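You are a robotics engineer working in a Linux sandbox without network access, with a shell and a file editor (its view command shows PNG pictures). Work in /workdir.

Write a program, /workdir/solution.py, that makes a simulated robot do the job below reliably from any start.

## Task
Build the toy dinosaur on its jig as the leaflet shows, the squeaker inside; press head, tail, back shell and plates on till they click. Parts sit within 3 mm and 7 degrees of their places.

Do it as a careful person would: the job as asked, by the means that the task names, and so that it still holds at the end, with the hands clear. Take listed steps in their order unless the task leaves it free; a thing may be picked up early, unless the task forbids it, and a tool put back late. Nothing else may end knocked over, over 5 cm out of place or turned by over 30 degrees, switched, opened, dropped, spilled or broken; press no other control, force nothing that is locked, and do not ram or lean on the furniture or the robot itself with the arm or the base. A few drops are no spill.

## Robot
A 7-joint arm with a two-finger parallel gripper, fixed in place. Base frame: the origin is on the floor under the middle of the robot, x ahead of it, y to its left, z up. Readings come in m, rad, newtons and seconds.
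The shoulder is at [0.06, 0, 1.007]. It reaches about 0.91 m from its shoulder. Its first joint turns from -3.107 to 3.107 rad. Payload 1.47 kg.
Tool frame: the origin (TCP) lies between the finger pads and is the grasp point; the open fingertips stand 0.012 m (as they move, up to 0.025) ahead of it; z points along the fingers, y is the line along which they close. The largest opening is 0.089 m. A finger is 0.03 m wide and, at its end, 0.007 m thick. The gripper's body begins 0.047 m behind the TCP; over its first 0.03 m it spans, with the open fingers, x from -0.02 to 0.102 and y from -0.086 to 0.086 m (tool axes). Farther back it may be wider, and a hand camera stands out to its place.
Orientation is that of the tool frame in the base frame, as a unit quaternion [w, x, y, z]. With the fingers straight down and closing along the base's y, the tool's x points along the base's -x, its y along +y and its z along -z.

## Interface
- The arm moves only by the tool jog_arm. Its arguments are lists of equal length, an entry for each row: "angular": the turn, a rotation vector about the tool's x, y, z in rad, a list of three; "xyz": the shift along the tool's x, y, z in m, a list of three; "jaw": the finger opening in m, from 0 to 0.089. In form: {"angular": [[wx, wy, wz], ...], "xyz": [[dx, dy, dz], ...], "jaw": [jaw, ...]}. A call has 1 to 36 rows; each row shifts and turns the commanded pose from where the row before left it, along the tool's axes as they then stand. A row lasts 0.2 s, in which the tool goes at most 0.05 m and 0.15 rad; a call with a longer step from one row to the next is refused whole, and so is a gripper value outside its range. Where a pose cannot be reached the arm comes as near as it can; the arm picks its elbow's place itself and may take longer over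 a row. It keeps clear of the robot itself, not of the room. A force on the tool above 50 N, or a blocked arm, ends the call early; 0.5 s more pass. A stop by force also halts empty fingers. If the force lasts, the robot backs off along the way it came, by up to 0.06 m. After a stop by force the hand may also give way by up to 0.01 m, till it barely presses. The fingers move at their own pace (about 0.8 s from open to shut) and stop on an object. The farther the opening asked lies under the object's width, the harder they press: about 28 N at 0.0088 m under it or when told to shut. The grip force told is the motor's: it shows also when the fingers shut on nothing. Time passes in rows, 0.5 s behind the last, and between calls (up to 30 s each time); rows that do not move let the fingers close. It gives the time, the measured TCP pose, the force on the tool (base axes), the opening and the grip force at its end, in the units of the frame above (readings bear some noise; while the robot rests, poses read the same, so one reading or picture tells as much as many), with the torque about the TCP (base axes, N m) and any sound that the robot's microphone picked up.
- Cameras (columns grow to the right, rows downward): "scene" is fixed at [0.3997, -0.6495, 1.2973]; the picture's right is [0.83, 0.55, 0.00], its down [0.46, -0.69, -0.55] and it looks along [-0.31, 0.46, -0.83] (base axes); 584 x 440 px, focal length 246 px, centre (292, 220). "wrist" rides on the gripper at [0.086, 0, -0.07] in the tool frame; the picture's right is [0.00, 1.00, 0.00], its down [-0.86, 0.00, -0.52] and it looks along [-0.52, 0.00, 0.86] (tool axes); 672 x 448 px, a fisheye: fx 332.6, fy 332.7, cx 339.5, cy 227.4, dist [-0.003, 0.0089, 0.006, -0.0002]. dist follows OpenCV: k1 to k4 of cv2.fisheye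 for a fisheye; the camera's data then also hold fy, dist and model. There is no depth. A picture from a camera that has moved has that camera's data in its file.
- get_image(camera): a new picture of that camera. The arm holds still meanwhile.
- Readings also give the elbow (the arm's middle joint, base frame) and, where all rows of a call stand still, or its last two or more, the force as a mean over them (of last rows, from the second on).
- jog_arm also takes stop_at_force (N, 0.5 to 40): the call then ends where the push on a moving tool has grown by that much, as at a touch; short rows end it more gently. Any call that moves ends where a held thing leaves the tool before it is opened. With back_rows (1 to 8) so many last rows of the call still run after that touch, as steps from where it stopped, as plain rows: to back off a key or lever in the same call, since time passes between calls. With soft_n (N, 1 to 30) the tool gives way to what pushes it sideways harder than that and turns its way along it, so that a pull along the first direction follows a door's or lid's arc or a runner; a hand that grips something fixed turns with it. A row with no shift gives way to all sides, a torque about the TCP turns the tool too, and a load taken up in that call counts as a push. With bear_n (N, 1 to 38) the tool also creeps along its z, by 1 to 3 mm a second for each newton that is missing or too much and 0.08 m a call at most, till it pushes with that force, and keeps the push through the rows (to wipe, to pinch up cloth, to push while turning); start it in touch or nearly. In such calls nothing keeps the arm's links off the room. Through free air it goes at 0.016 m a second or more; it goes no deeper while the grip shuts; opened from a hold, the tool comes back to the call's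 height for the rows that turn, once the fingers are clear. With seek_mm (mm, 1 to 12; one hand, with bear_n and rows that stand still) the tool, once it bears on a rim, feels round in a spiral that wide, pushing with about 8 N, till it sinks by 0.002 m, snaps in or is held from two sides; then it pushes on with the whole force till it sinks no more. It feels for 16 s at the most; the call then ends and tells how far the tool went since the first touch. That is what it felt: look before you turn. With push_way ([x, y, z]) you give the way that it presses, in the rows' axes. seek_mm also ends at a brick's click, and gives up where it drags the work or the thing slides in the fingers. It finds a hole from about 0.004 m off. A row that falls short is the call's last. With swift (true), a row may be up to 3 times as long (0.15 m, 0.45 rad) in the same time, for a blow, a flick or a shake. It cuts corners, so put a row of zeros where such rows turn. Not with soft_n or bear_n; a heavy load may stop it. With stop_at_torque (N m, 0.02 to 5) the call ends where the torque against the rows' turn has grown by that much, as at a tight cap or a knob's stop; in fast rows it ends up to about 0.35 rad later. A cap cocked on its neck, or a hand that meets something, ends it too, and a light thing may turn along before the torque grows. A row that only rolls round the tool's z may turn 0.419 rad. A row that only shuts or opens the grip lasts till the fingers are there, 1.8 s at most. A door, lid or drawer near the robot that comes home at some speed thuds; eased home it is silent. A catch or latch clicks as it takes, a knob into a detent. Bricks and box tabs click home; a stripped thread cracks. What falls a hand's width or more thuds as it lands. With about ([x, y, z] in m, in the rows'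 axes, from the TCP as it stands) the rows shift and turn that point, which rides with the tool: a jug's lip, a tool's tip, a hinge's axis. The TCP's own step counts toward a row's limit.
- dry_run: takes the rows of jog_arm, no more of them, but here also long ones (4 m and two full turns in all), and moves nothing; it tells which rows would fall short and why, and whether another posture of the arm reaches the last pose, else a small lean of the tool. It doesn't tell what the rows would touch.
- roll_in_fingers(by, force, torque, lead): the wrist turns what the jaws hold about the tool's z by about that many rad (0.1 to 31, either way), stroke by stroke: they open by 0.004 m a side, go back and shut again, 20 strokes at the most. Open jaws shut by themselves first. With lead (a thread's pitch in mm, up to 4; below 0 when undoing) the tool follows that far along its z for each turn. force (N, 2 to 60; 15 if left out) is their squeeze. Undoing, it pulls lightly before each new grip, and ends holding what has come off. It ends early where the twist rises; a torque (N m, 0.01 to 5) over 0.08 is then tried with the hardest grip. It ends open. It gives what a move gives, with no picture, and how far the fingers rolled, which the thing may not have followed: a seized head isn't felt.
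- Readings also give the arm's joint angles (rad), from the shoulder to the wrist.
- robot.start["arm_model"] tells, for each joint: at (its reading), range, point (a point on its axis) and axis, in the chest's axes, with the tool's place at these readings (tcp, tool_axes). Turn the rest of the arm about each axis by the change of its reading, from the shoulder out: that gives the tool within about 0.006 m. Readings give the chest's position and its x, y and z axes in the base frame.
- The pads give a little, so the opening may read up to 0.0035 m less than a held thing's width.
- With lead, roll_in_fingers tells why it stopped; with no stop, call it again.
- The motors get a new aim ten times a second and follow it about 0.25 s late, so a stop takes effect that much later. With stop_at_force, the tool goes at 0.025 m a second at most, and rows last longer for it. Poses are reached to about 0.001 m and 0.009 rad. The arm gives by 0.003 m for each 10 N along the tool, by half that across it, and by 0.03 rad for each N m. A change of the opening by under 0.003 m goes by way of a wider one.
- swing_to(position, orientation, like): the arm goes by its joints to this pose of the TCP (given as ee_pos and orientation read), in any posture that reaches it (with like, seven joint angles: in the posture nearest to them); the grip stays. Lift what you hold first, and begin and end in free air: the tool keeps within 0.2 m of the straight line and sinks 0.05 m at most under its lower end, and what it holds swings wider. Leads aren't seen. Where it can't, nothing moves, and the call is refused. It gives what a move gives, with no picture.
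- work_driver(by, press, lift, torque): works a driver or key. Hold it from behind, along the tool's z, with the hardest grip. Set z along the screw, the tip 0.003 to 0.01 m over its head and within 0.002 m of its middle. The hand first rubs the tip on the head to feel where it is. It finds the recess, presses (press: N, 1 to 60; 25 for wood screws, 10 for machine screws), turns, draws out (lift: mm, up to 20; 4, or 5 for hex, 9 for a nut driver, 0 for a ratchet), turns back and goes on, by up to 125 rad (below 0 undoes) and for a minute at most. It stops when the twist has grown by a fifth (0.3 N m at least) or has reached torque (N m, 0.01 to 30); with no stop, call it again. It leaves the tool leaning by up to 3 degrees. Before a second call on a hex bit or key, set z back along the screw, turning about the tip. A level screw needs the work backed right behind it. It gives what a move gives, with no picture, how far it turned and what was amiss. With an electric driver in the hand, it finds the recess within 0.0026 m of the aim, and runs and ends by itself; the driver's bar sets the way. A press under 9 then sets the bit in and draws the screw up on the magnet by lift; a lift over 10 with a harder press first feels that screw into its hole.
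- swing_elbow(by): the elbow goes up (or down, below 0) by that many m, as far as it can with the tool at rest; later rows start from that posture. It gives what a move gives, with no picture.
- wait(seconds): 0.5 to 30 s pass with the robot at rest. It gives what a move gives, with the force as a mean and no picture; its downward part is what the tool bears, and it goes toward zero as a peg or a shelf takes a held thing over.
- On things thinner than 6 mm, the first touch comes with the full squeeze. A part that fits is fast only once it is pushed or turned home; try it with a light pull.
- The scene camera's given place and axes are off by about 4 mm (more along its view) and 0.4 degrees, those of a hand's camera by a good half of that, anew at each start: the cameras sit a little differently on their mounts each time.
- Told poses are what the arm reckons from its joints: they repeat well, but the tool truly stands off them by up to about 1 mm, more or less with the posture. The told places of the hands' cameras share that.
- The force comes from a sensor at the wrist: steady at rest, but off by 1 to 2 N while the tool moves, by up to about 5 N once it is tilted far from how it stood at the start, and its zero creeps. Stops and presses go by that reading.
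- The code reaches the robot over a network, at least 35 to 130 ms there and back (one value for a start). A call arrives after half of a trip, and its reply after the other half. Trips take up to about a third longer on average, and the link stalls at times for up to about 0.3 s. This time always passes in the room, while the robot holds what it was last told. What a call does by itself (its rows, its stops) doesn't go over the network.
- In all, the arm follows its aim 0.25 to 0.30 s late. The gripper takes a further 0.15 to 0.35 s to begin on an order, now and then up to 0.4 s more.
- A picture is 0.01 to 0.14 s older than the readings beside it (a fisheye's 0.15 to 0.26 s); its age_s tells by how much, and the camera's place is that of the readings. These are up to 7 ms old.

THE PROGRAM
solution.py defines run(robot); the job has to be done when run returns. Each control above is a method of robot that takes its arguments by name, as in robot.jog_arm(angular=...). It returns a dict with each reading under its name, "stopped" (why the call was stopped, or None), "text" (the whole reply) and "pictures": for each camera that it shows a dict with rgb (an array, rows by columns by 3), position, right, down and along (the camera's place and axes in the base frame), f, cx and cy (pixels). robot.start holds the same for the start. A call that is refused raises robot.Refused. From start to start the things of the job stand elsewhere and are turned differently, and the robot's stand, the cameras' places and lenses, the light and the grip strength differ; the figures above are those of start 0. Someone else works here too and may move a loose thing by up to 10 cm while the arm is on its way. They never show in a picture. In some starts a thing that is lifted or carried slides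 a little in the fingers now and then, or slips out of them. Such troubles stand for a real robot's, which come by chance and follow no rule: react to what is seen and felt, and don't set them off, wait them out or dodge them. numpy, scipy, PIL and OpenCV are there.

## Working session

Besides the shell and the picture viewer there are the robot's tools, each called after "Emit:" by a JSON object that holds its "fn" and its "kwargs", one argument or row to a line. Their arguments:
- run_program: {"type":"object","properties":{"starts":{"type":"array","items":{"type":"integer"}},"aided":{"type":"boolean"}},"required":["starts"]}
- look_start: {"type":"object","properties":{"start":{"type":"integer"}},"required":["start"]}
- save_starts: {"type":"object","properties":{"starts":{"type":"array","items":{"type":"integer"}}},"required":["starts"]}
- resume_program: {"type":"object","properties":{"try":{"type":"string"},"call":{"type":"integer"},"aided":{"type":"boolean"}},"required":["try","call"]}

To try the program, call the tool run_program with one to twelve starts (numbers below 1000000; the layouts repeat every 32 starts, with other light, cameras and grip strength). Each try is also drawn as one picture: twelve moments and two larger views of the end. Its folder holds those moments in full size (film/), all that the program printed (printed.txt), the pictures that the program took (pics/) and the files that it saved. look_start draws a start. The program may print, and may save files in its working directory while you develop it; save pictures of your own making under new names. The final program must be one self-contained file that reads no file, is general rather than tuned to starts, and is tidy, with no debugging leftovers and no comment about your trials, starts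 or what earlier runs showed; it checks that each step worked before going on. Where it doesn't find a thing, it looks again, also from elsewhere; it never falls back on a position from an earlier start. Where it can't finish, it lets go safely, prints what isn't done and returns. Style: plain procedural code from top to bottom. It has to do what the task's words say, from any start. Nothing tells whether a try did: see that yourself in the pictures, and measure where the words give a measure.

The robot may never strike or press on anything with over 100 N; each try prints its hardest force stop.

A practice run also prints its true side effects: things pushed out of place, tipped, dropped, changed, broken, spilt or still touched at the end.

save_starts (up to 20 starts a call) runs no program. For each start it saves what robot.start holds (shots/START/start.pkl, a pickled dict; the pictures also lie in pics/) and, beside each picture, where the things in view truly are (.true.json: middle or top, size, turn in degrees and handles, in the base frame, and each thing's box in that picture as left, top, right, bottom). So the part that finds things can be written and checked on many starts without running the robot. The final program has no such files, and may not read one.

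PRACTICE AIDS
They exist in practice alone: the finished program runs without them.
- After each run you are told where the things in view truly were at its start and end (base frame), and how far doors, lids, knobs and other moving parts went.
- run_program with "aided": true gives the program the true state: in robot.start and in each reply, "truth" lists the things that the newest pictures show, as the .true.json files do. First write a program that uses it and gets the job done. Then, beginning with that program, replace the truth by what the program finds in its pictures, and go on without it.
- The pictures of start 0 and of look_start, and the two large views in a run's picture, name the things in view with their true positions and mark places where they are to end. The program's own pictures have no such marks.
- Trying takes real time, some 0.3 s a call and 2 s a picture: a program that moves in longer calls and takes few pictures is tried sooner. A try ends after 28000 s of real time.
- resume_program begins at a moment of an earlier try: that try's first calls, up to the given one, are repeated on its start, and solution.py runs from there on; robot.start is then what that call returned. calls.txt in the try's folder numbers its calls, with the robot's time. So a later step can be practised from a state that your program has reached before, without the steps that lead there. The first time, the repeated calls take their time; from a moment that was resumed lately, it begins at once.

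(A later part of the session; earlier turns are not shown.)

Emit:
{"fn": "run_program", "kwargs": {
  "starts": [32,33,34,35,36,37,38,39,40,41,42,43],
  "aided": true
}}

```text
start 32: the program ran to its end; ended at 24 s after 18 calls; force stops 0; side effects: none; picture: runs/016_start32/film.png
truly, at the start (base frame, m): figure jig middle [0.41, -0.195, 0.75], turned -90.0 degrees; cream belly shell middle [0.378, 0.177, 0.763], turned -81.0 degrees; dinosaur leg middle [0.54, -0.151, 0.754], turned 140.0 degrees; dinosaur leg middle [0.293, -0.297, 0.754], turned -76.0 degrees; dinosaur leg middle [0.583, -0.644, 0.754], turned -153.0 degrees; dinosaur leg middle [0.254, -0.251, 0.754], turned 8.0 degrees; black squeaker middle [0.442, -0.589, 0.752], turned 140.0 degrees; dinosaur head middle [0.291, -0.127, 0.755], turned -153.0 degrees; dinosaur tail middle [0.254, 0.135, 0.755], turned 116.0 degrees; teal back shell middle [0.46, 0.187, 0.765], turned -87.0 degrees; small red back plate middle [0.493, -0.255, 0.754], turned -90.0 degrees; medium red back plate middle [0.492, -0.303, 0.758], turned -144.0 degrees; large red back plate middle [0.468, -0.455, 0.769], turned -90.0 degrees; medium red back plate middle [0.619, -0.431, 0.758], turned -116.0 degrees; small red back plate middle [0.565, -0.57, 0.754], turned -137.0 degrees; tray of dinosaur shells middle [0.426, 0.119, 0.747], turned -84.0 degrees
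truly, at the end (base frame, m): figure jig middle [0.41, -0.195, 0.75], turned -90.0 degrees; dinosaur leg middle [0.54, -0.151, 0.754], turned 140.0 degrees; dinosaur leg middle [0.293, -0.297, 0.754], turned -76.0 degrees; dinosaur leg middle [0.583, -0.644, 0.754], turned -153.0 degrees; dinosaur leg middle [0.254, -0.251, 0.754], turned 8.0 degrees; black squeaker middle [0.442, -0.589, 0.752], turned 140.0 degrees; dinosaur head middle [0.291, -0.127, 0.755], turned -153.0 degrees; dinosaur tail middle [0.254, 0.135, 0.755], turned 116.0 degrees; small red back plate middle [0.493, -0.255, 0.754], turned -90.0 degrees; medium red back plate middle [0.492, -0.303, 0.758], turned -144.0 degrees; large red back plate middle [0.468, -0.455, 0.769], turned -90.0 degrees; medium red back plate middle [0.619, -0.431, 0.758], turned -116.0 degrees; small red back plate middle [0.565, -0.57, 0.754], turned -137.0 degrees; white parts board middle [0.41, -0.455, 0.749], turned -90.0 degrees
table [ 0.62 -0.19  0.74] -1.4033418597069752e-14 [0.42 0.6 ] [-0.97 -0.71 -0.16  2.56 -0.22  0.59  0.17]
18 [{'name': 'dinosaur leaflet', 'centre': [0.69, -0.146, 0.873], 'size': [0.42, 0.193, 0.265], 'yaw': -93.0, 'tilt': 0, 'foot_top_z': [0.74, 1.005]}]

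start 33: the program ran to its end; ended at 20 s after 17 calls; force stops 0; side effects: none; picture: runs/016_start33/film.png
truly, at the start (base frame, m): figure jig middle [0.534, 0.187, 0.75], turned -45.0 degrees; cream belly shell middle [0.263, 0.519, 0.763], turned -177.0 degrees; dinosaur leg middle [0.63, 0.322, 0.754], turned 19.0 degrees; dinosaur leg middle [0.758, 0.219, 0.754], turned 110.0 degrees; dinosaur leg middle [0.472, 0.118, 0.754], turned 139.0 degrees; dinosaur leg middle [0.785, 0.064, 0.757], turned -125.0 degrees; black squeaker middle [0.48, 0.023, 0.752], turned 19.0 degrees; dinosaur head middle [0.359, 0.44, 0.759], turned -18.0 degrees; dinosaur tail middle [0.452, 0.33, 0.759], turned -88.0 degrees; teal back shell middle [0.284, 0.234, 0.761], turned 105.0 degrees; medium red back plate middle [0.626, 0.379, 0.758], turned -176.0 degrees; large red back plate middle [0.757, 0.036, 0.769], turned -44.0 degrees; medium red back plate middle [0.761, -0.134, 0.745], turned 45.0 degrees; tray of dinosaur shells middle [0.355, 0.388, 0.747], turned -46.0 degrees
truly, at the end (base frame, m): figure jig middle [0.534, 0.187, 0.75], turned -45.0 degrees; cream belly shell middle [0.263, 0.519, 0.763], turned -177.0 degrees; dinosaur leg middle [0.63, 0.322, 0.754], turned 19.0 degrees; dinosaur leg middle [0.758, 0.219, 0.754], turned 110.0 degrees; dinosaur leg middle [0.472, 0.118, 0.754], turned 139.0 degrees; dinosaur leg middle [0.785, 0.064, 0.757], turned -125.0 degrees; black squeaker middle [0.48, 0.023, 0.752], turned 19.0 degrees; dinosaur head middle [0.359, 0.44, 0.759], turned -18.0 degrees; dinosaur tail middle [0.452, 0.33, 0.759], turned -88.0 degrees; teal back shell middle [0.284, 0.234, 0.761], turned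 105.0 degrees; small red back plate middle [0.658, 0.127, 0.754], turned -113.0 degrees; medium red back plate middle [0.626, 0.379, 0.758], turned -176.0 degrees; large red back plate middle [0.757, 0.036, 0.769], turned -44.0 degrees; medium red back plate middle [0.761, -0.134, 0.745], turned 45.0 degrees; small red back plate middle [0.885, -0.057, 0.754], turned 46.0 degrees
table [0.68 0.34 0.74] 44.99998092651368 [0.42 0.6 ] [-0.35 -0.69 -0.    2.56 -0.01  0.58  0.  ]
17 []

start 34: the program ran to its end; ended at 20 s after 17 calls; force stops 0; side effects: none; picture: runs/016_start34/film.png
truly, at the start (base frame, m): figure jig middle [0.46, -0.045, 0.75], turned -90.0 degrees; cream belly shell middle [0.437, 0.279, 0.763], turned 161.0 degrees; dinosaur leg middle [0.547, 0.022, 0.754], turned -151.0 degrees; dinosaur leg middle [0.352, -0.128, 0.754], turned -90.0 degrees; dinosaur leg middle [0.63, -0.508, 0.754], turned -161.0 degrees; dinosaur leg middle [0.557, -0.282, 0.757], turned 141.0 degrees; black squeaker middle [0.63, -0.23, 0.752], turned 173.0 degrees; dinosaur head middle [0.333, -0.017, 0.755], turned 65.0 degrees; dinosaur tail middle [0.623, 0.354, 0.755], turned -37.0 degrees; teal back shell middle [0.31, 0.127, 0.761], turned -54.0 degrees; small red back plate middle [0.429, -0.236, 0.76], turned -177.0 degrees; medium red back plate middle [0.572, -0.091, 0.758], turned 145.0 degrees; large red back plate middle [0.518, -0.305, 0.769], turned -90.0 degrees; medium red back plate middle [0.542, -0.376, 0.764], turned -54.0 degrees; small red back plate middle [0.561, -0.521, 0.754], turned -35.0 degrees; tray of dinosaur shells middle [0.46, 0.245, 0.747], turned -90.0 degrees
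truly, at the end (base frame, m): figure jig middle [0.46, -0.045, 0.75], turned -90.0 degrees; cream belly shell middle [0.437, 0.279, 0.763], turned 161.0 degrees; dinosaur leg middle [0.547, 0.022, 0.754], turned -151.0 degrees; dinosaur leg middle [0.352, -0.128, 0.754], turned -90.0 degrees; dinosaur leg middle [0.63, -0.508, 0.754], turned -161.0 degrees; dinosaur leg middle [0.557, -0.282, 0.757], turned 141.0 degrees; black squeaker middle [0.63, -0.23, 0.752], turned 173.0 degrees; dinosaur head middle [0.333, -0.017, 0.755], turned 65.0 degrees; dinosaur tail middle [0.623, 0.354, 0.755], turned -37.0 degrees; teal back shell middle [0.31, 0.127, 0.761], turned -54.0 degrees; small red back plate middle [0.429, -0.236, 0.76], turned -177.0 degrees; medium red back plate middle [0.572, -0.091, 0.758], turned 145.0 degrees; large red back plate middle [0.518, -0.305, 0.769], turned -90.0 degrees; medium red back plate middle [0.542, -0.376, 0.764], turned -54.0 degrees; small red back plate middle [0.561, -0.521, 0.754], turned -35.0 degrees; white parts board middle [0.46, -0.305, 0.749], turned -90.0 degrees
table [ 0.67 -0.05  0.74] -1.4033418597069752e-14 [0.42 0.6 ] [-0.9  -0.7  -0.01  2.56 -0.02  0.57  0.01]
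18 [{'name': 'dinosaur leaflet', 'centre': [0.774, -0.036, 0.873], 'size': [0.42, 0.193, 0.265], 'yaw': -92.0, 'tilt': 0, 'foot_top_z': [0.74, 1.005]}]

start 35: the program ran to its end; ended at 18 s after 17 calls; force stops 0; side effects: none; picture: runs/016_start35/film.png
truly, at the start (base frame, m): figure jig middle [0.363, 0.291, 0.75], turned 133.0 degrees; cream belly shell middle [0.055, 0.568, 0.763], turned -108.0 degrees; dinosaur leg middle [0.528, 0.099, 0.76], turned -33.0 degrees; dinosaur leg middle [0.56, 0.353, 0.754], turned -42.0 degrees; dinosaur leg middle [0.387, 0.39, 0.754], turned 125.0 degrees; dinosaur leg middle [0.469, 0.341, 0.754], turned -69.0 degrees; black squeaker middle [0.746, 0.005, 0.752], turned -165.0 degrees; dinosaur head middle [0.455, 0.509, 0.755], turned 98.0 degrees; dinosaur tail middle [0.365, 0.565, 0.755], turned -94.0 degrees; teal back shell middle [0.272, 0.663, 0.761], turned 115.0 degrees; small red back plate middle [0.496, 0.309, 0.754], turned -148.0 degrees; medium red back plate middle [0.639, 0.374, 0.758], turned -109.0 degrees; large red back plate middle [0.617, 0.186, 0.769], turned -45.0 degrees; medium red back plate middle [0.776, 0.095, 0.758], turned 177.0 degrees; small red back plate middle [0.582, -0.043, 0.747], turned -110.0 degrees; white parts board middle [0.576, 0.145, 0.749], turned -45.0 degrees
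truly, at the end (base frame, m): figure jig middle [0.363, 0.291, 0.75], turned 133.0 degrees; cream belly shell middle [0.055, 0.568, 0.763], turned -108.0 degrees; dinosaur leg middle [0.528, 0.099, 0.76], turned -33.0 degrees; dinosaur leg middle [0.56, 0.353, 0.754], turned -42.0 degrees; dinosaur leg middle [0.387, 0.39, 0.754], turned 125.0 degrees; dinosaur leg middle [0.469, 0.341, 0.754], turned -69.0 degrees; black squeaker middle [0.746, 0.005, 0.752], turned -165.0 degrees; dinosaur head middle [0.455, 0.509, 0.755], turned 98.0 degrees; dinosaur tail middle [0.365, 0.565, 0.755], turned -94.0 degrees; teal back shell middle [0.272, 0.663, 0.761], turned 115.0 degrees; small red back plate middle [0.496, 0.309, 0.754], turned -148.0 degrees; medium red back plate middle [0.639, 0.374, 0.758], turned -109.0 degrees; large red back plate middle [0.617, 0.186, 0.769], turned -45.0 degrees; medium red back plate middle [0.776, 0.095, 0.758], turned 177.0 degrees; tray of dinosaur shells middle [0.148, 0.543, 0.747], turned -63.0 degrees
table [0.54 0.48 0.74] 45.00000000000001 [0.42 0.6 ] [ 1.44 -0.7   0.02  2.56  0.03  0.58 -0.02]
17 []

start 36: the program ran to its end; ended at 24 s after 18 calls; force stops 0; side effects: none; picture: runs/016_start36/film.png
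truly, at the start (base frame, m): figure jig middle [0.389, -0.254, 0.75], turned -178.0 degrees; cream belly shell middle [0.339, 0.047, 0.763], turned -100.0 degrees; dinosaur leg middle [0.573, -0.17, 0.754], turned 138.0 degrees; dinosaur leg middle [0.381, -0.347, 0.754], turned -139.0 degrees; dinosaur leg middle [0.359, -0.617, 0.754], turned 142.0 degrees; dinosaur leg middle [0.556, -0.499, 0.757], turned -52.0 degrees; black squeaker middle [0.425, -0.46, 0.758], turned -89.0 degrees; dinosaur head middle [0.476, -0.023, 0.759], turned 60.0 degrees; dinosaur tail middle [0.583, -0.034, 0.755], turned -89.0 degrees; teal back shell middle [0.484, 0.109, 0.765], turned -107.0 degrees; small red back plate middle [0.579, -0.226, 0.754], turned -67.0 degrees; medium red back plate middle [0.636, -0.414, 0.758], turned -163.0 degrees; large red back plate middle [0.518, -0.505, 0.769], turned -90.0 degrees; medium red back plate middle [0.456, -0.5, 0.764], turned 32.0 degrees; white parts board middle [0.46, -0.505, 0.749], turned -90.0 degrees
truly, at the end (base frame, m): figure jig middle [0.389, -0.254, 0.75], turned -178.0 degrees; cream belly shell middle [0.339, 0.047, 0.763], turned -100.0 degrees; dinosaur leg middle [0.573, -0.17, 0.754], turned 138.0 degrees; dinosaur leg middle [0.381, -0.347, 0.754], turned -139.0 degrees; dinosaur leg middle [0.359, -0.617, 0.754], turned 142.0 degrees; dinosaur leg middle [0.556, -0.499, 0.757], turned -52.0 degrees; black squeaker middle [0.425, -0.46, 0.758], turned -89.0 degrees; dinosaur head middle [0.476, -0.023, 0.759], turned 60.0 degrees; dinosaur tail middle [0.583, -0.034, 0.755], turned -89.0 degrees; teal back shell middle [0.484, 0.109, 0.765], turned -107.0 degrees; small red back plate middle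 [0.579, -0.226, 0.754], turned -67.0 degrees; medium red back plate middle [0.636, -0.414, 0.758], turned -163.0 degrees; large red back plate middle [0.518, -0.505, 0.769], turned -90.0 degrees; medium red back plate middle [0.456, -0.5, 0.764], turned 32.0 degrees; small red back plate middle [0.638, -0.626, 0.754], turned 153.0 degrees; tray of dinosaur shells middle [0.428, 0.057, 0.747], turned -104.0 degrees
table [ 0.67 -0.24  0.74] -1.4033418597069752e-14 [0.41 0.59] [ 0.42 -0.7   0.01  2.56  0.01  0.57 -0.01]
17 []

start 37: the program ran to its end; ended at 18 s after 17 calls; force stops 0; side effects: none; picture: runs/016_start37/film.png
truly, at the start (base frame, m): figure jig middle [0.428, 0.293, 0.75], turned -45.0 degrees; cream belly shell middle [0.174, 0.387, 0.763], turned -106.0 degrees; dinosaur leg middle [0.707, 0.218, 0.754], turned 106.0 degrees; dinosaur leg middle [0.652, 0.271, 0.754], turned 137.0 degrees; dinosaur leg middle [0.491, 0.369, 0.754], turned 95.0 degrees; dinosaur leg middle [0.552, 0.331, 0.754], turned 31.0 degrees; black squeaker middle [0.67, 0.192, 0.755], turned 36.0 degrees; dinosaur head middle [0.35, 0.161, 0.755], turned 156.0 degrees; dinosaur tail middle [0.269, 0.235, 0.755], turned 99.0 degrees; teal back shell middle [0.177, 0.568, 0.765], turned -43.0 degrees; small red back plate middle [0.524, 0.213, 0.754], turned -119.0 degrees; medium red back plate middle [0.58, 0.267, 0.758], turned 107.0 degrees; large red back plate middle [0.653, 0.15, 0.769], turned -45.0 degrees; medium red back plate middle [0.713, -0.021, 0.758], turned 138.0 degrees; small red back plate middle [0.88, 0.093, 0.754], turned -80.0 degrees; white parts board middle [0.612, 0.109, 0.749], turned -45.0 degrees
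truly, at the end (base frame, m): figure jig middle [0.428, 0.293, 0.75], turned -45.0 degrees; cream belly shell middle [0.174, 0.387, 0.763], turned -106.0 degrees; dinosaur leg middle [0.707, 0.218, 0.754], turned 106.0 degrees; dinosaur leg middle [0.652, 0.271, 0.754], turned 137.0 degrees; dinosaur leg middle [0.491, 0.369, 0.754], turned 95.0 degrees; dinosaur leg middle [0.552, 0.331, 0.754], turned 31.0 degrees; black squeaker middle [0.67, 0.192, 0.755], turned 36.0 degrees; dinosaur head middle [0.35, 0.161, 0.755], turned 156.0 degrees; dinosaur tail middle [0.269, 0.235, 0.755], turned 99.0 degrees; teal back shell middle [0.177, 0.568, 0.765], turned -43.0 degrees; small red back plate middle [0.524, 0.213, 0.754], turned -119.0 degrees; medium red back plate middle [0.58, 0.267, 0.758], turned 107.0 degrees; large red back plate middle [0.653, 0.15, 0.769], turned -45.0 degrees; medium red back plate middle [0.713, -0.021, 0.758], turned 138.0 degrees; small red back plate middle [0.88, 0.093, 0.754], turned -80.0 degrees; tray of dinosaur shells middle [0.199, 0.494, 0.747], turned -40.0 degrees
table [0.58 0.44 0.74] 45.00000000000001 [0.42 0.6 ] [ 1.29 -0.69  0.02  2.56  0.03  0.58 -0.01]
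17 []

start 38: the program ran to its end; ended at 18 s after 17 calls; force stops 0; side effects: none; picture: runs/016_start38/film.png
truly, at the start (base frame, m): figure jig middle [0.502, -0.045, 0.75], turned -172.0 degrees; cream belly shell middle [0.351, 0.291, 0.762], turned -110.0 degrees; dinosaur leg middle [0.334, -0.46, 0.754], turned 145.0 degrees; dinosaur leg middle [0.587, -0.4, 0.754], turned -59.0 degrees; dinosaur leg middle [0.487, -0.177, 0.754], turned 18.0 degrees; dinosaur leg middle [0.572, -0.346, 0.754], turned -27.0 degrees; black squeaker middle [0.478, -0.306, 0.758], turned -170.0 degrees; dinosaur head middle [0.32, -0.171, 0.755], turned 134.0 degrees; dinosaur tail middle [0.313, 0.135, 0.755], turned -70.0 degrees; teal back shell middle [0.614, 0.231, 0.761], turned 96.0 degrees; small red back plate middle [0.423, -0.203, 0.754], turned 104.0 degrees; medium red back plate middle [0.323, -0.28, 0.758], turned -128.0 degrees; large red back plate middle [0.518, -0.355, 0.769], turned -90.0 degrees; medium red back plate middle [0.395, -0.516, 0.758], turned -133.0 degrees; small red back plate middle [0.512, -0.537, 0.754], turned 25.0 degrees; white parts board middle [0.46, -0.355, 0.749], turned -90.0 degrees
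truly, at the end (base frame, m): figure jig middle [0.502, -0.045, 0.75], turned -172.0 degrees; cream belly shell middle [0.351, 0.291, 0.762], turned -110.0 degrees; dinosaur leg middle [0.587, -0.4, 0.754], turned -59.0 degrees; dinosaur leg middle [0.487, -0.177, 0.754], turned 18.0 degrees; dinosaur leg middle [0.572, -0.346, 0.754], turned -27.0 degrees; black squeaker middle [0.478, -0.306, 0.758], turned -170.0 degrees; dinosaur head middle [0.32, -0.171, 0.755], turned 134.0 degrees; dinosaur tail middle [0.313, 0.135, 0.755], turned -70.0 degrees; teal back shell middle [0.614, 0.231, 0.761], turned 96.0 degrees; large red back plate middle [0.518, -0.355, 0.769], turned -90.0 degrees; small red back plate middle [0.512, -0.537, 0.754], turned 25.0 degrees; tray of dinosaur shells middle [0.46, 0.195, 0.747], turned -90.0 degrees
table [ 0.67 -0.1   0.74] -1.4033418597069752e-14 [0.42 0.6 ] [ 0.58 -0.7   0.01  2.56  0.01  0.57 -0.01]
18 [{'name': 'dinosaur leaflet', 'centre': [0.808, -0.126, 0.873], 'size': [0.42, 0.193, 0.265], 'yaw': -80.0, 'tilt': 0, 'foot_top_z': [0.74, 1.005]}]

start 39: the program ran to its end; ended at 21 s after 18 calls; force stops 0; side effects: none; picture: runs/016_start39/film.png
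truly, at the start (base frame, m): figure jig middle [0.46, -0.195, 0.75], turned -90.0 degrees; cream belly shell middle [0.347, -0.027, 0.762], turned -173.0 degrees; dinosaur leg middle [0.577, -0.316, 0.754], turned -105.0 degrees; dinosaur leg middle [0.606, -0.548, 0.754], turned 104.0 degrees; dinosaur leg middle [0.346, -0.288, 0.754], turned 96.0 degrees; dinosaur leg middle [0.45, -0.588, 0.754], turned 59.0 degrees; black squeaker middle [0.343, -0.134, 0.752], turned -158.0 degrees; dinosaur head middle [0.311, 0.075, 0.755], turned -82.0 degrees; dinosaur tail middle [0.653, 0.287, 0.755], turned 122.0 degrees; teal back shell middle [0.497, 0.021, 0.766], turned -177.0 degrees; small red back plate middle [0.562, -0.398, 0.754], turned -90.0 degrees; medium red back plate middle [0.528, -0.324, 0.758], turned 151.0 degrees; large red back plate middle [0.518, -0.455, 0.769], turned -90.0 degrees; medium red back plate middle [0.673, -0.587, 0.758], turned -174.0 degrees; small red back plate middle [0.374, -0.633, 0.754], turned 137.0 degrees; white parts board middle [0.46, -0.455, 0.749], turned -90.0 degrees
truly, at the end (base frame, m): figure jig middle [0.46, -0.195, 0.75], turned -90.0 degrees; cream belly shell middle [0.347, -0.027, 0.762], turned -173.0 degrees; dinosaur leg middle [0.577, -0.316, 0.754], turned -105.0 degrees; dinosaur leg middle [0.606, -0.548, 0.754], turned 104.0 degrees; dinosaur leg middle [0.45, -0.588, 0.754], turned 59.0 degrees; black squeaker middle [0.343, -0.134, 0.752], turned -158.0 degrees; dinosaur head middle [0.311, 0.075, 0.755], turned -82.0 degrees; dinosaur tail middle [0.653, 0.287, 0.755], turned 122.0 degrees; teal back shell middle [0.497, 0.021, 0.766], turned -177.0 degrees; small red back plate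 middle [0.562, -0.398, 0.754], turned -90.0 degrees; medium red back plate middle [0.528, -0.324, 0.758], turned 151.0 degrees; large red back plate middle [0.518, -0.455, 0.769], turned -90.0 degrees; medium red back plate middle [0.673, -0.587, 0.758], turned -174.0 degrees; small red back plate middle [0.374, -0.633, 0.754], turned 137.0 degrees; tray of dinosaur shells middle [0.46, 0.095, 0.747], turned -90.0 degrees
table [ 0.67 -0.2   0.74] -1.4033418597069752e-14 [0.42 0.6 ] [ 0.43 -0.7   0.01  2.56  0.01  0.57 -0.01]
17 []

start 40: the program ran to its end; ended at 20 s after 17 calls; force stops 0; side effects: none; picture: runs/016_start40/film.png
truly, at the start (base frame, m): figure jig middle [0.527, 0.307, 0.75], turned -87.0 degrees; cream belly shell middle [0.375, 0.219, 0.759], turned 142.0 degrees; dinosaur leg middle [0.635, -0.015, 0.751], turned -46.0 degrees; dinosaur leg middle [0.879, 0.005, 0.754], turned -51.0 degrees; dinosaur leg middle [0.551, 0.067, 0.751], turned 135.0 degrees; dinosaur leg middle [0.506, 0.101, 0.754], turned 4.0 degrees; black squeaker middle [0.649, -0.061, 0.752], turned -49.0 degrees; dinosaur head middle [0.274, 0.319, 0.755], turned 176.0 degrees; dinosaur tail middle [0.49, 0.551, 0.755], turned 150.0 degrees; teal back shell middle [0.211, 0.575, 0.765], turned 84.0 degrees; small red back plate middle [0.724, 0.267, 0.754], turned 33.0 degrees; medium red back plate middle [0.67, 0.367, 0.758], turned -77.0 degrees; large red back plate middle [0.723, 0.15, 0.769], turned -45.0 degrees; medium red back plate middle [0.799, 0.05, 0.758], turned -32.0 degrees
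truly, at the end (base frame, m): figure jig middle [0.527, 0.307, 0.75], turned -87.0 degrees; cream belly shell middle [0.375, 0.219, 0.759], turned 142.0 degrees; dinosaur leg middle [0.635, -0.015, 0.751], turned -46.0 degrees; dinosaur leg middle [0.879, 0.005, 0.754], turned -51.0 degrees; dinosaur leg middle [0.551, 0.067, 0.751], turned 135.0 degrees; dinosaur leg middle [0.506, 0.101, 0.754], turned 4.0 degrees; black squeaker middle [0.649, -0.061, 0.752], turned -49.0 degrees; dinosaur head middle [0.274, 0.319, 0.755], turned 176.0 degrees; dinosaur tail middle [0.49, 0.551, 0.755], turned 150.0 degrees; teal back shell middle [0.211, 0.575, 0.765], turned 84.0 degrees; small red back plate middle [0.724, 0.267, 0.754], turned 33.0 degrees; medium red back plate middle [0.67, 0.367, 0.758], turned -77.0 degrees; large red back plate middle [0.723, 0.15, 0.769], turned -45.0 degrees; medium red back plate middle [0.799, 0.05, 0.758], turned -32.0 degrees; small red back plate middle [0.852, 0.168, 0.754], turned -67.0 degrees; tray of dinosaur shells middle [0.271, 0.54, 0.747], turned -42.0 degrees
table [0.65 0.44 0.74] 45.000030517578125 [0.42 0.6 ] [ 1.25 -0.69  0.02  2.56  0.02  0.57 -0.02]
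17 []

start 41: the program ran to its end; ended at 19 s after 17 calls; force stops 0; side effects: none; picture: runs/016_start41/film.png
truly, at the start (base frame, m): figure jig middle [0.481, 0.307, 0.75], turned 89.0 degrees; cream belly shell middle [0.092, 0.48, 0.759], turned 136.0 degrees; dinosaur leg middle [0.819, 0.005, 0.754], turned -32.0 degrees; dinosaur leg middle [0.732, 0.094, 0.76], turned -116.0 degrees; dinosaur leg middle [0.808, 0.24, 0.754], turned 77.0 degrees; dinosaur leg middle [0.68, -0.041, 0.754], turned 141.0 degrees; black squeaker middle [0.841, 0.141, 0.752], turned -66.0 degrees; dinosaur head middle [0.165, 0.543, 0.759], turned -43.0 degrees; dinosaur tail middle [0.456, 0.546, 0.755], turned 86.0 degrees; teal back shell middle [0.243, 0.609, 0.765], turned -48.0 degrees; small red back plate middle [0.67, 0.337, 0.754], turned -138.0 degrees; medium red back plate middle [0.61, 0.232, 0.764], turned -18.0 degrees; large red back plate middle [0.688, 0.186, 0.769], turned -45.0 degrees; medium red back plate middle [0.657, 0.115, 0.764], turned -121.0 degrees; small red back plate middle [0.699, 0.06, 0.76], turned 71.0 degrees; tray of dinosaur shells middle [0.258, 0.534, 0.747], turned -45.0 degrees
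truly, at the end (base frame, m): figure jig middle [0.481, 0.307, 0.75], turned 89.0 degrees; cream belly shell middle [0.092, 0.48, 0.759], turned 136.0 degrees; dinosaur leg middle [0.819, 0.005, 0.754], turned -32.0 degrees; dinosaur leg middle [0.732, 0.094, 0.76], turned -116.0 degrees; dinosaur leg middle [0.808, 0.24, 0.754], turned 77.0 degrees; dinosaur leg middle [0.68, -0.041, 0.754], turned 141.0 degrees; black squeaker middle [0.841, 0.141, 0.752], turned -66.0 degrees; dinosaur head middle [0.165, 0.543, 0.759], turned -43.0 degrees; dinosaur tail middle [0.456, 0.546, 0.755], turned 86.0 degrees; teal back shell middle [0.243, 0.609, 0.765], turned -48.0 degrees; small red back plate middle [0.67, 0.337, 0.754], turned -138.0 degrees; medium red back plate middle [0.61, 0.232, 0.764], turned -18.0 degrees; large red back plate middle [0.688, 0.186, 0.769], turned -45.0 degrees; medium red back plate middle [0.657, 0.115, 0.764], turned -121.0 degrees; small red back plate middle [0.699, 0.06, 0.76], turned 71.0 degrees; tray of dinosaur shells middle [0.258, 0.534, 0.747], turned -45.0 degrees
table [0.61 0.48 0.74] 44.99998092651368 [0.42 0.6 ] [ 1.55 -0.69  0.02  2.56  0.02  0.58 -0.02]
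17 []

start 42: the program ran to its end; ended at 18 s after 17 calls; force stops 0; side effects: none; picture: runs/016_start42/film.png
truly, at the start (base frame, m): figure jig middle [0.39, 0.246, 0.75], turned -144.0 degrees; cream belly shell middle [0.3, 0.486, 0.763], turned 11.0 degrees; dinosaur leg middle [0.766, 0.353, 0.754], turned 63.0 degrees; dinosaur leg middle [0.417, 0.11, 0.754], turned -176.0 degrees; dinosaur leg middle [0.54, 0.039, 0.757], turned 141.0 degrees; dinosaur leg middle [0.678, 0.205, 0.754], turned 176.0 degrees; black squeaker middle [0.69, 0.046, 0.752], turned -89.0 degrees; dinosaur head middle [0.114, 0.41, 0.755], turned -137.0 degrees; dinosaur tail middle [0.168, 0.353, 0.755], turned -83.0 degrees; teal back shell middle [0.166, 0.601, 0.766], turned 4.0 degrees; medium red back plate middle [0.592, 0.267, 0.758], turned 45.0 degrees; large red back plate middle [0.606, 0.192, 0.769], turned -44.0 degrees; medium red back plate middle [0.87, 0.205, 0.758], turned 78.0 degrees; small red back plate middle [0.658, 0.166, 0.76], turned -133.0 degrees; white parts board middle [0.565, 0.151, 0.749], turned -44.0 degrees
truly, at the end (base frame, m): figure jig middle [0.39, 0.246, 0.75], turned -144.0 degrees; cream belly shell middle [0.3, 0.486, 0.763], turned 11.0 degrees; dinosaur leg middle [0.766, 0.353, 0.754], turned 63.0 degrees; dinosaur leg middle [0.417, 0.11, 0.754], turned -176.0 degrees; dinosaur leg middle [0.54, 0.039, 0.757], turned 141.0 degrees; dinosaur leg middle [0.678, 0.205, 0.754], turned 176.0 degrees; black squeaker middle [0.69, 0.046, 0.752], turned -89.0 degrees; dinosaur head middle [0.114, 0.41, 0.755], turned -137.0 degrees; dinosaur tail middle [0.168, 0.353, 0.755], turned -83.0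 degrees; teal back shell middle [0.166, 0.601, 0.766], turned 4.0 degrees; small red back plate middle [0.739, 0.207, 0.754], turned -59.0 degrees; medium red back plate middle [0.592, 0.267, 0.758], turned 45.0 degrees; large red back plate middle [0.606, 0.192, 0.769], turned -44.0 degrees; medium red back plate middle [0.87, 0.205, 0.758], turned 78.0 degrees; small red back plate middle [0.658, 0.166, 0.76], turned -133.0 degrees; tray of dinosaur shells middle [0.253, 0.537, 0.747], turned -55.0 degrees
table [0.54 0.48 0.74] 45.00001907348632 [0.42 0.6 ] [ 1.34 -0.69  0.03  2.56  0.02  0.58 -0.01]
17 []

start 43: the program ran to its end; ended at 19 s after 17 calls; force stops 0; side effects: none; picture: runs/016_start43/film.png
truly, at the start (base frame, m): figure jig middle [0.409, 0.225, 0.75], turned 47.0 degrees; cream belly shell middle [0.134, 0.64, 0.762], turned 158.0 degrees; dinosaur leg middle [0.462, 0.111, 0.754], turned -92.0 degrees; dinosaur leg middle [0.549, 0.265, 0.754], turned 63.0 degrees; dinosaur leg middle [0.522, 0.49, 0.754], turned 123.0 degrees; dinosaur leg middle [0.529, 0.421, 0.754], turned 140.0 degrees; black squeaker middle [0.765, 0.006, 0.752], turned 55.0 degrees; dinosaur head middle [0.329, 0.511, 0.759], turned 58.0 degrees; dinosaur tail middle [0.168, 0.413, 0.755], turned -6.0 degrees; teal back shell middle [0.353, 0.652, 0.761], turned -68.0 degrees; medium red back plate middle [0.656, 0.318, 0.758], turned -106.0 degrees; large red back plate middle [0.688, 0.186, 0.769], turned -45.0 degrees; medium red back plate middle [0.637, 0.141, 0.764], turned 129.0 degrees; small red back plate middle [0.7, 0.126, 0.76], turned 76.0 degrees; white parts board middle [0.647, 0.145, 0.749], turned -45.0 degrees
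truly, at the end (base frame, m): figure jig middle [0.409, 0.225, 0.75], turned 47.0 degrees; cream belly shell middle [0.134, 0.64, 0.762], turned 158.0 degrees; dinosaur leg middle [0.549, 0.265, 0.754], turned 63.0 degrees; dinosaur leg middle [0.522, 0.49, 0.754], turned 123.0 degrees; dinosaur leg middle [0.529, 0.421, 0.754], turned 140.0 degrees; black squeaker middle [0.765, 0.006, 0.752], turned 55.0 degrees; dinosaur head middle [0.329, 0.511, 0.759], turned 58.0 degrees; dinosaur tail middle [0.168, 0.413, 0.755], turned -6.0 degrees; teal back shell middle [0.353, 0.652, 0.761], turned -68.0 degrees; small red back plate middle [0.711, 0.296, 0.754], turned 175.0 degrees; medium red back plate middle [0.656, 0.318, 0.758], turned -106.0 degrees; large red back plate middle [0.688, 0.186, 0.769], turned -45.0 degrees; medium red back plate middle [0.637, 0.141, 0.764], turned 129.0 degrees; small red back plate middle [0.7, 0.126, 0.76], turned 76.0 degrees; tray of dinosaur shells middle [0.258, 0.534, 0.747], turned -45.0 degrees
table [0.61 0.48 0.74] 45.31654739379883 [0.42 0.6 ] [ 1.2  -0.69  0.02  2.56  0.02  0.58 -0.01]
17 []
```

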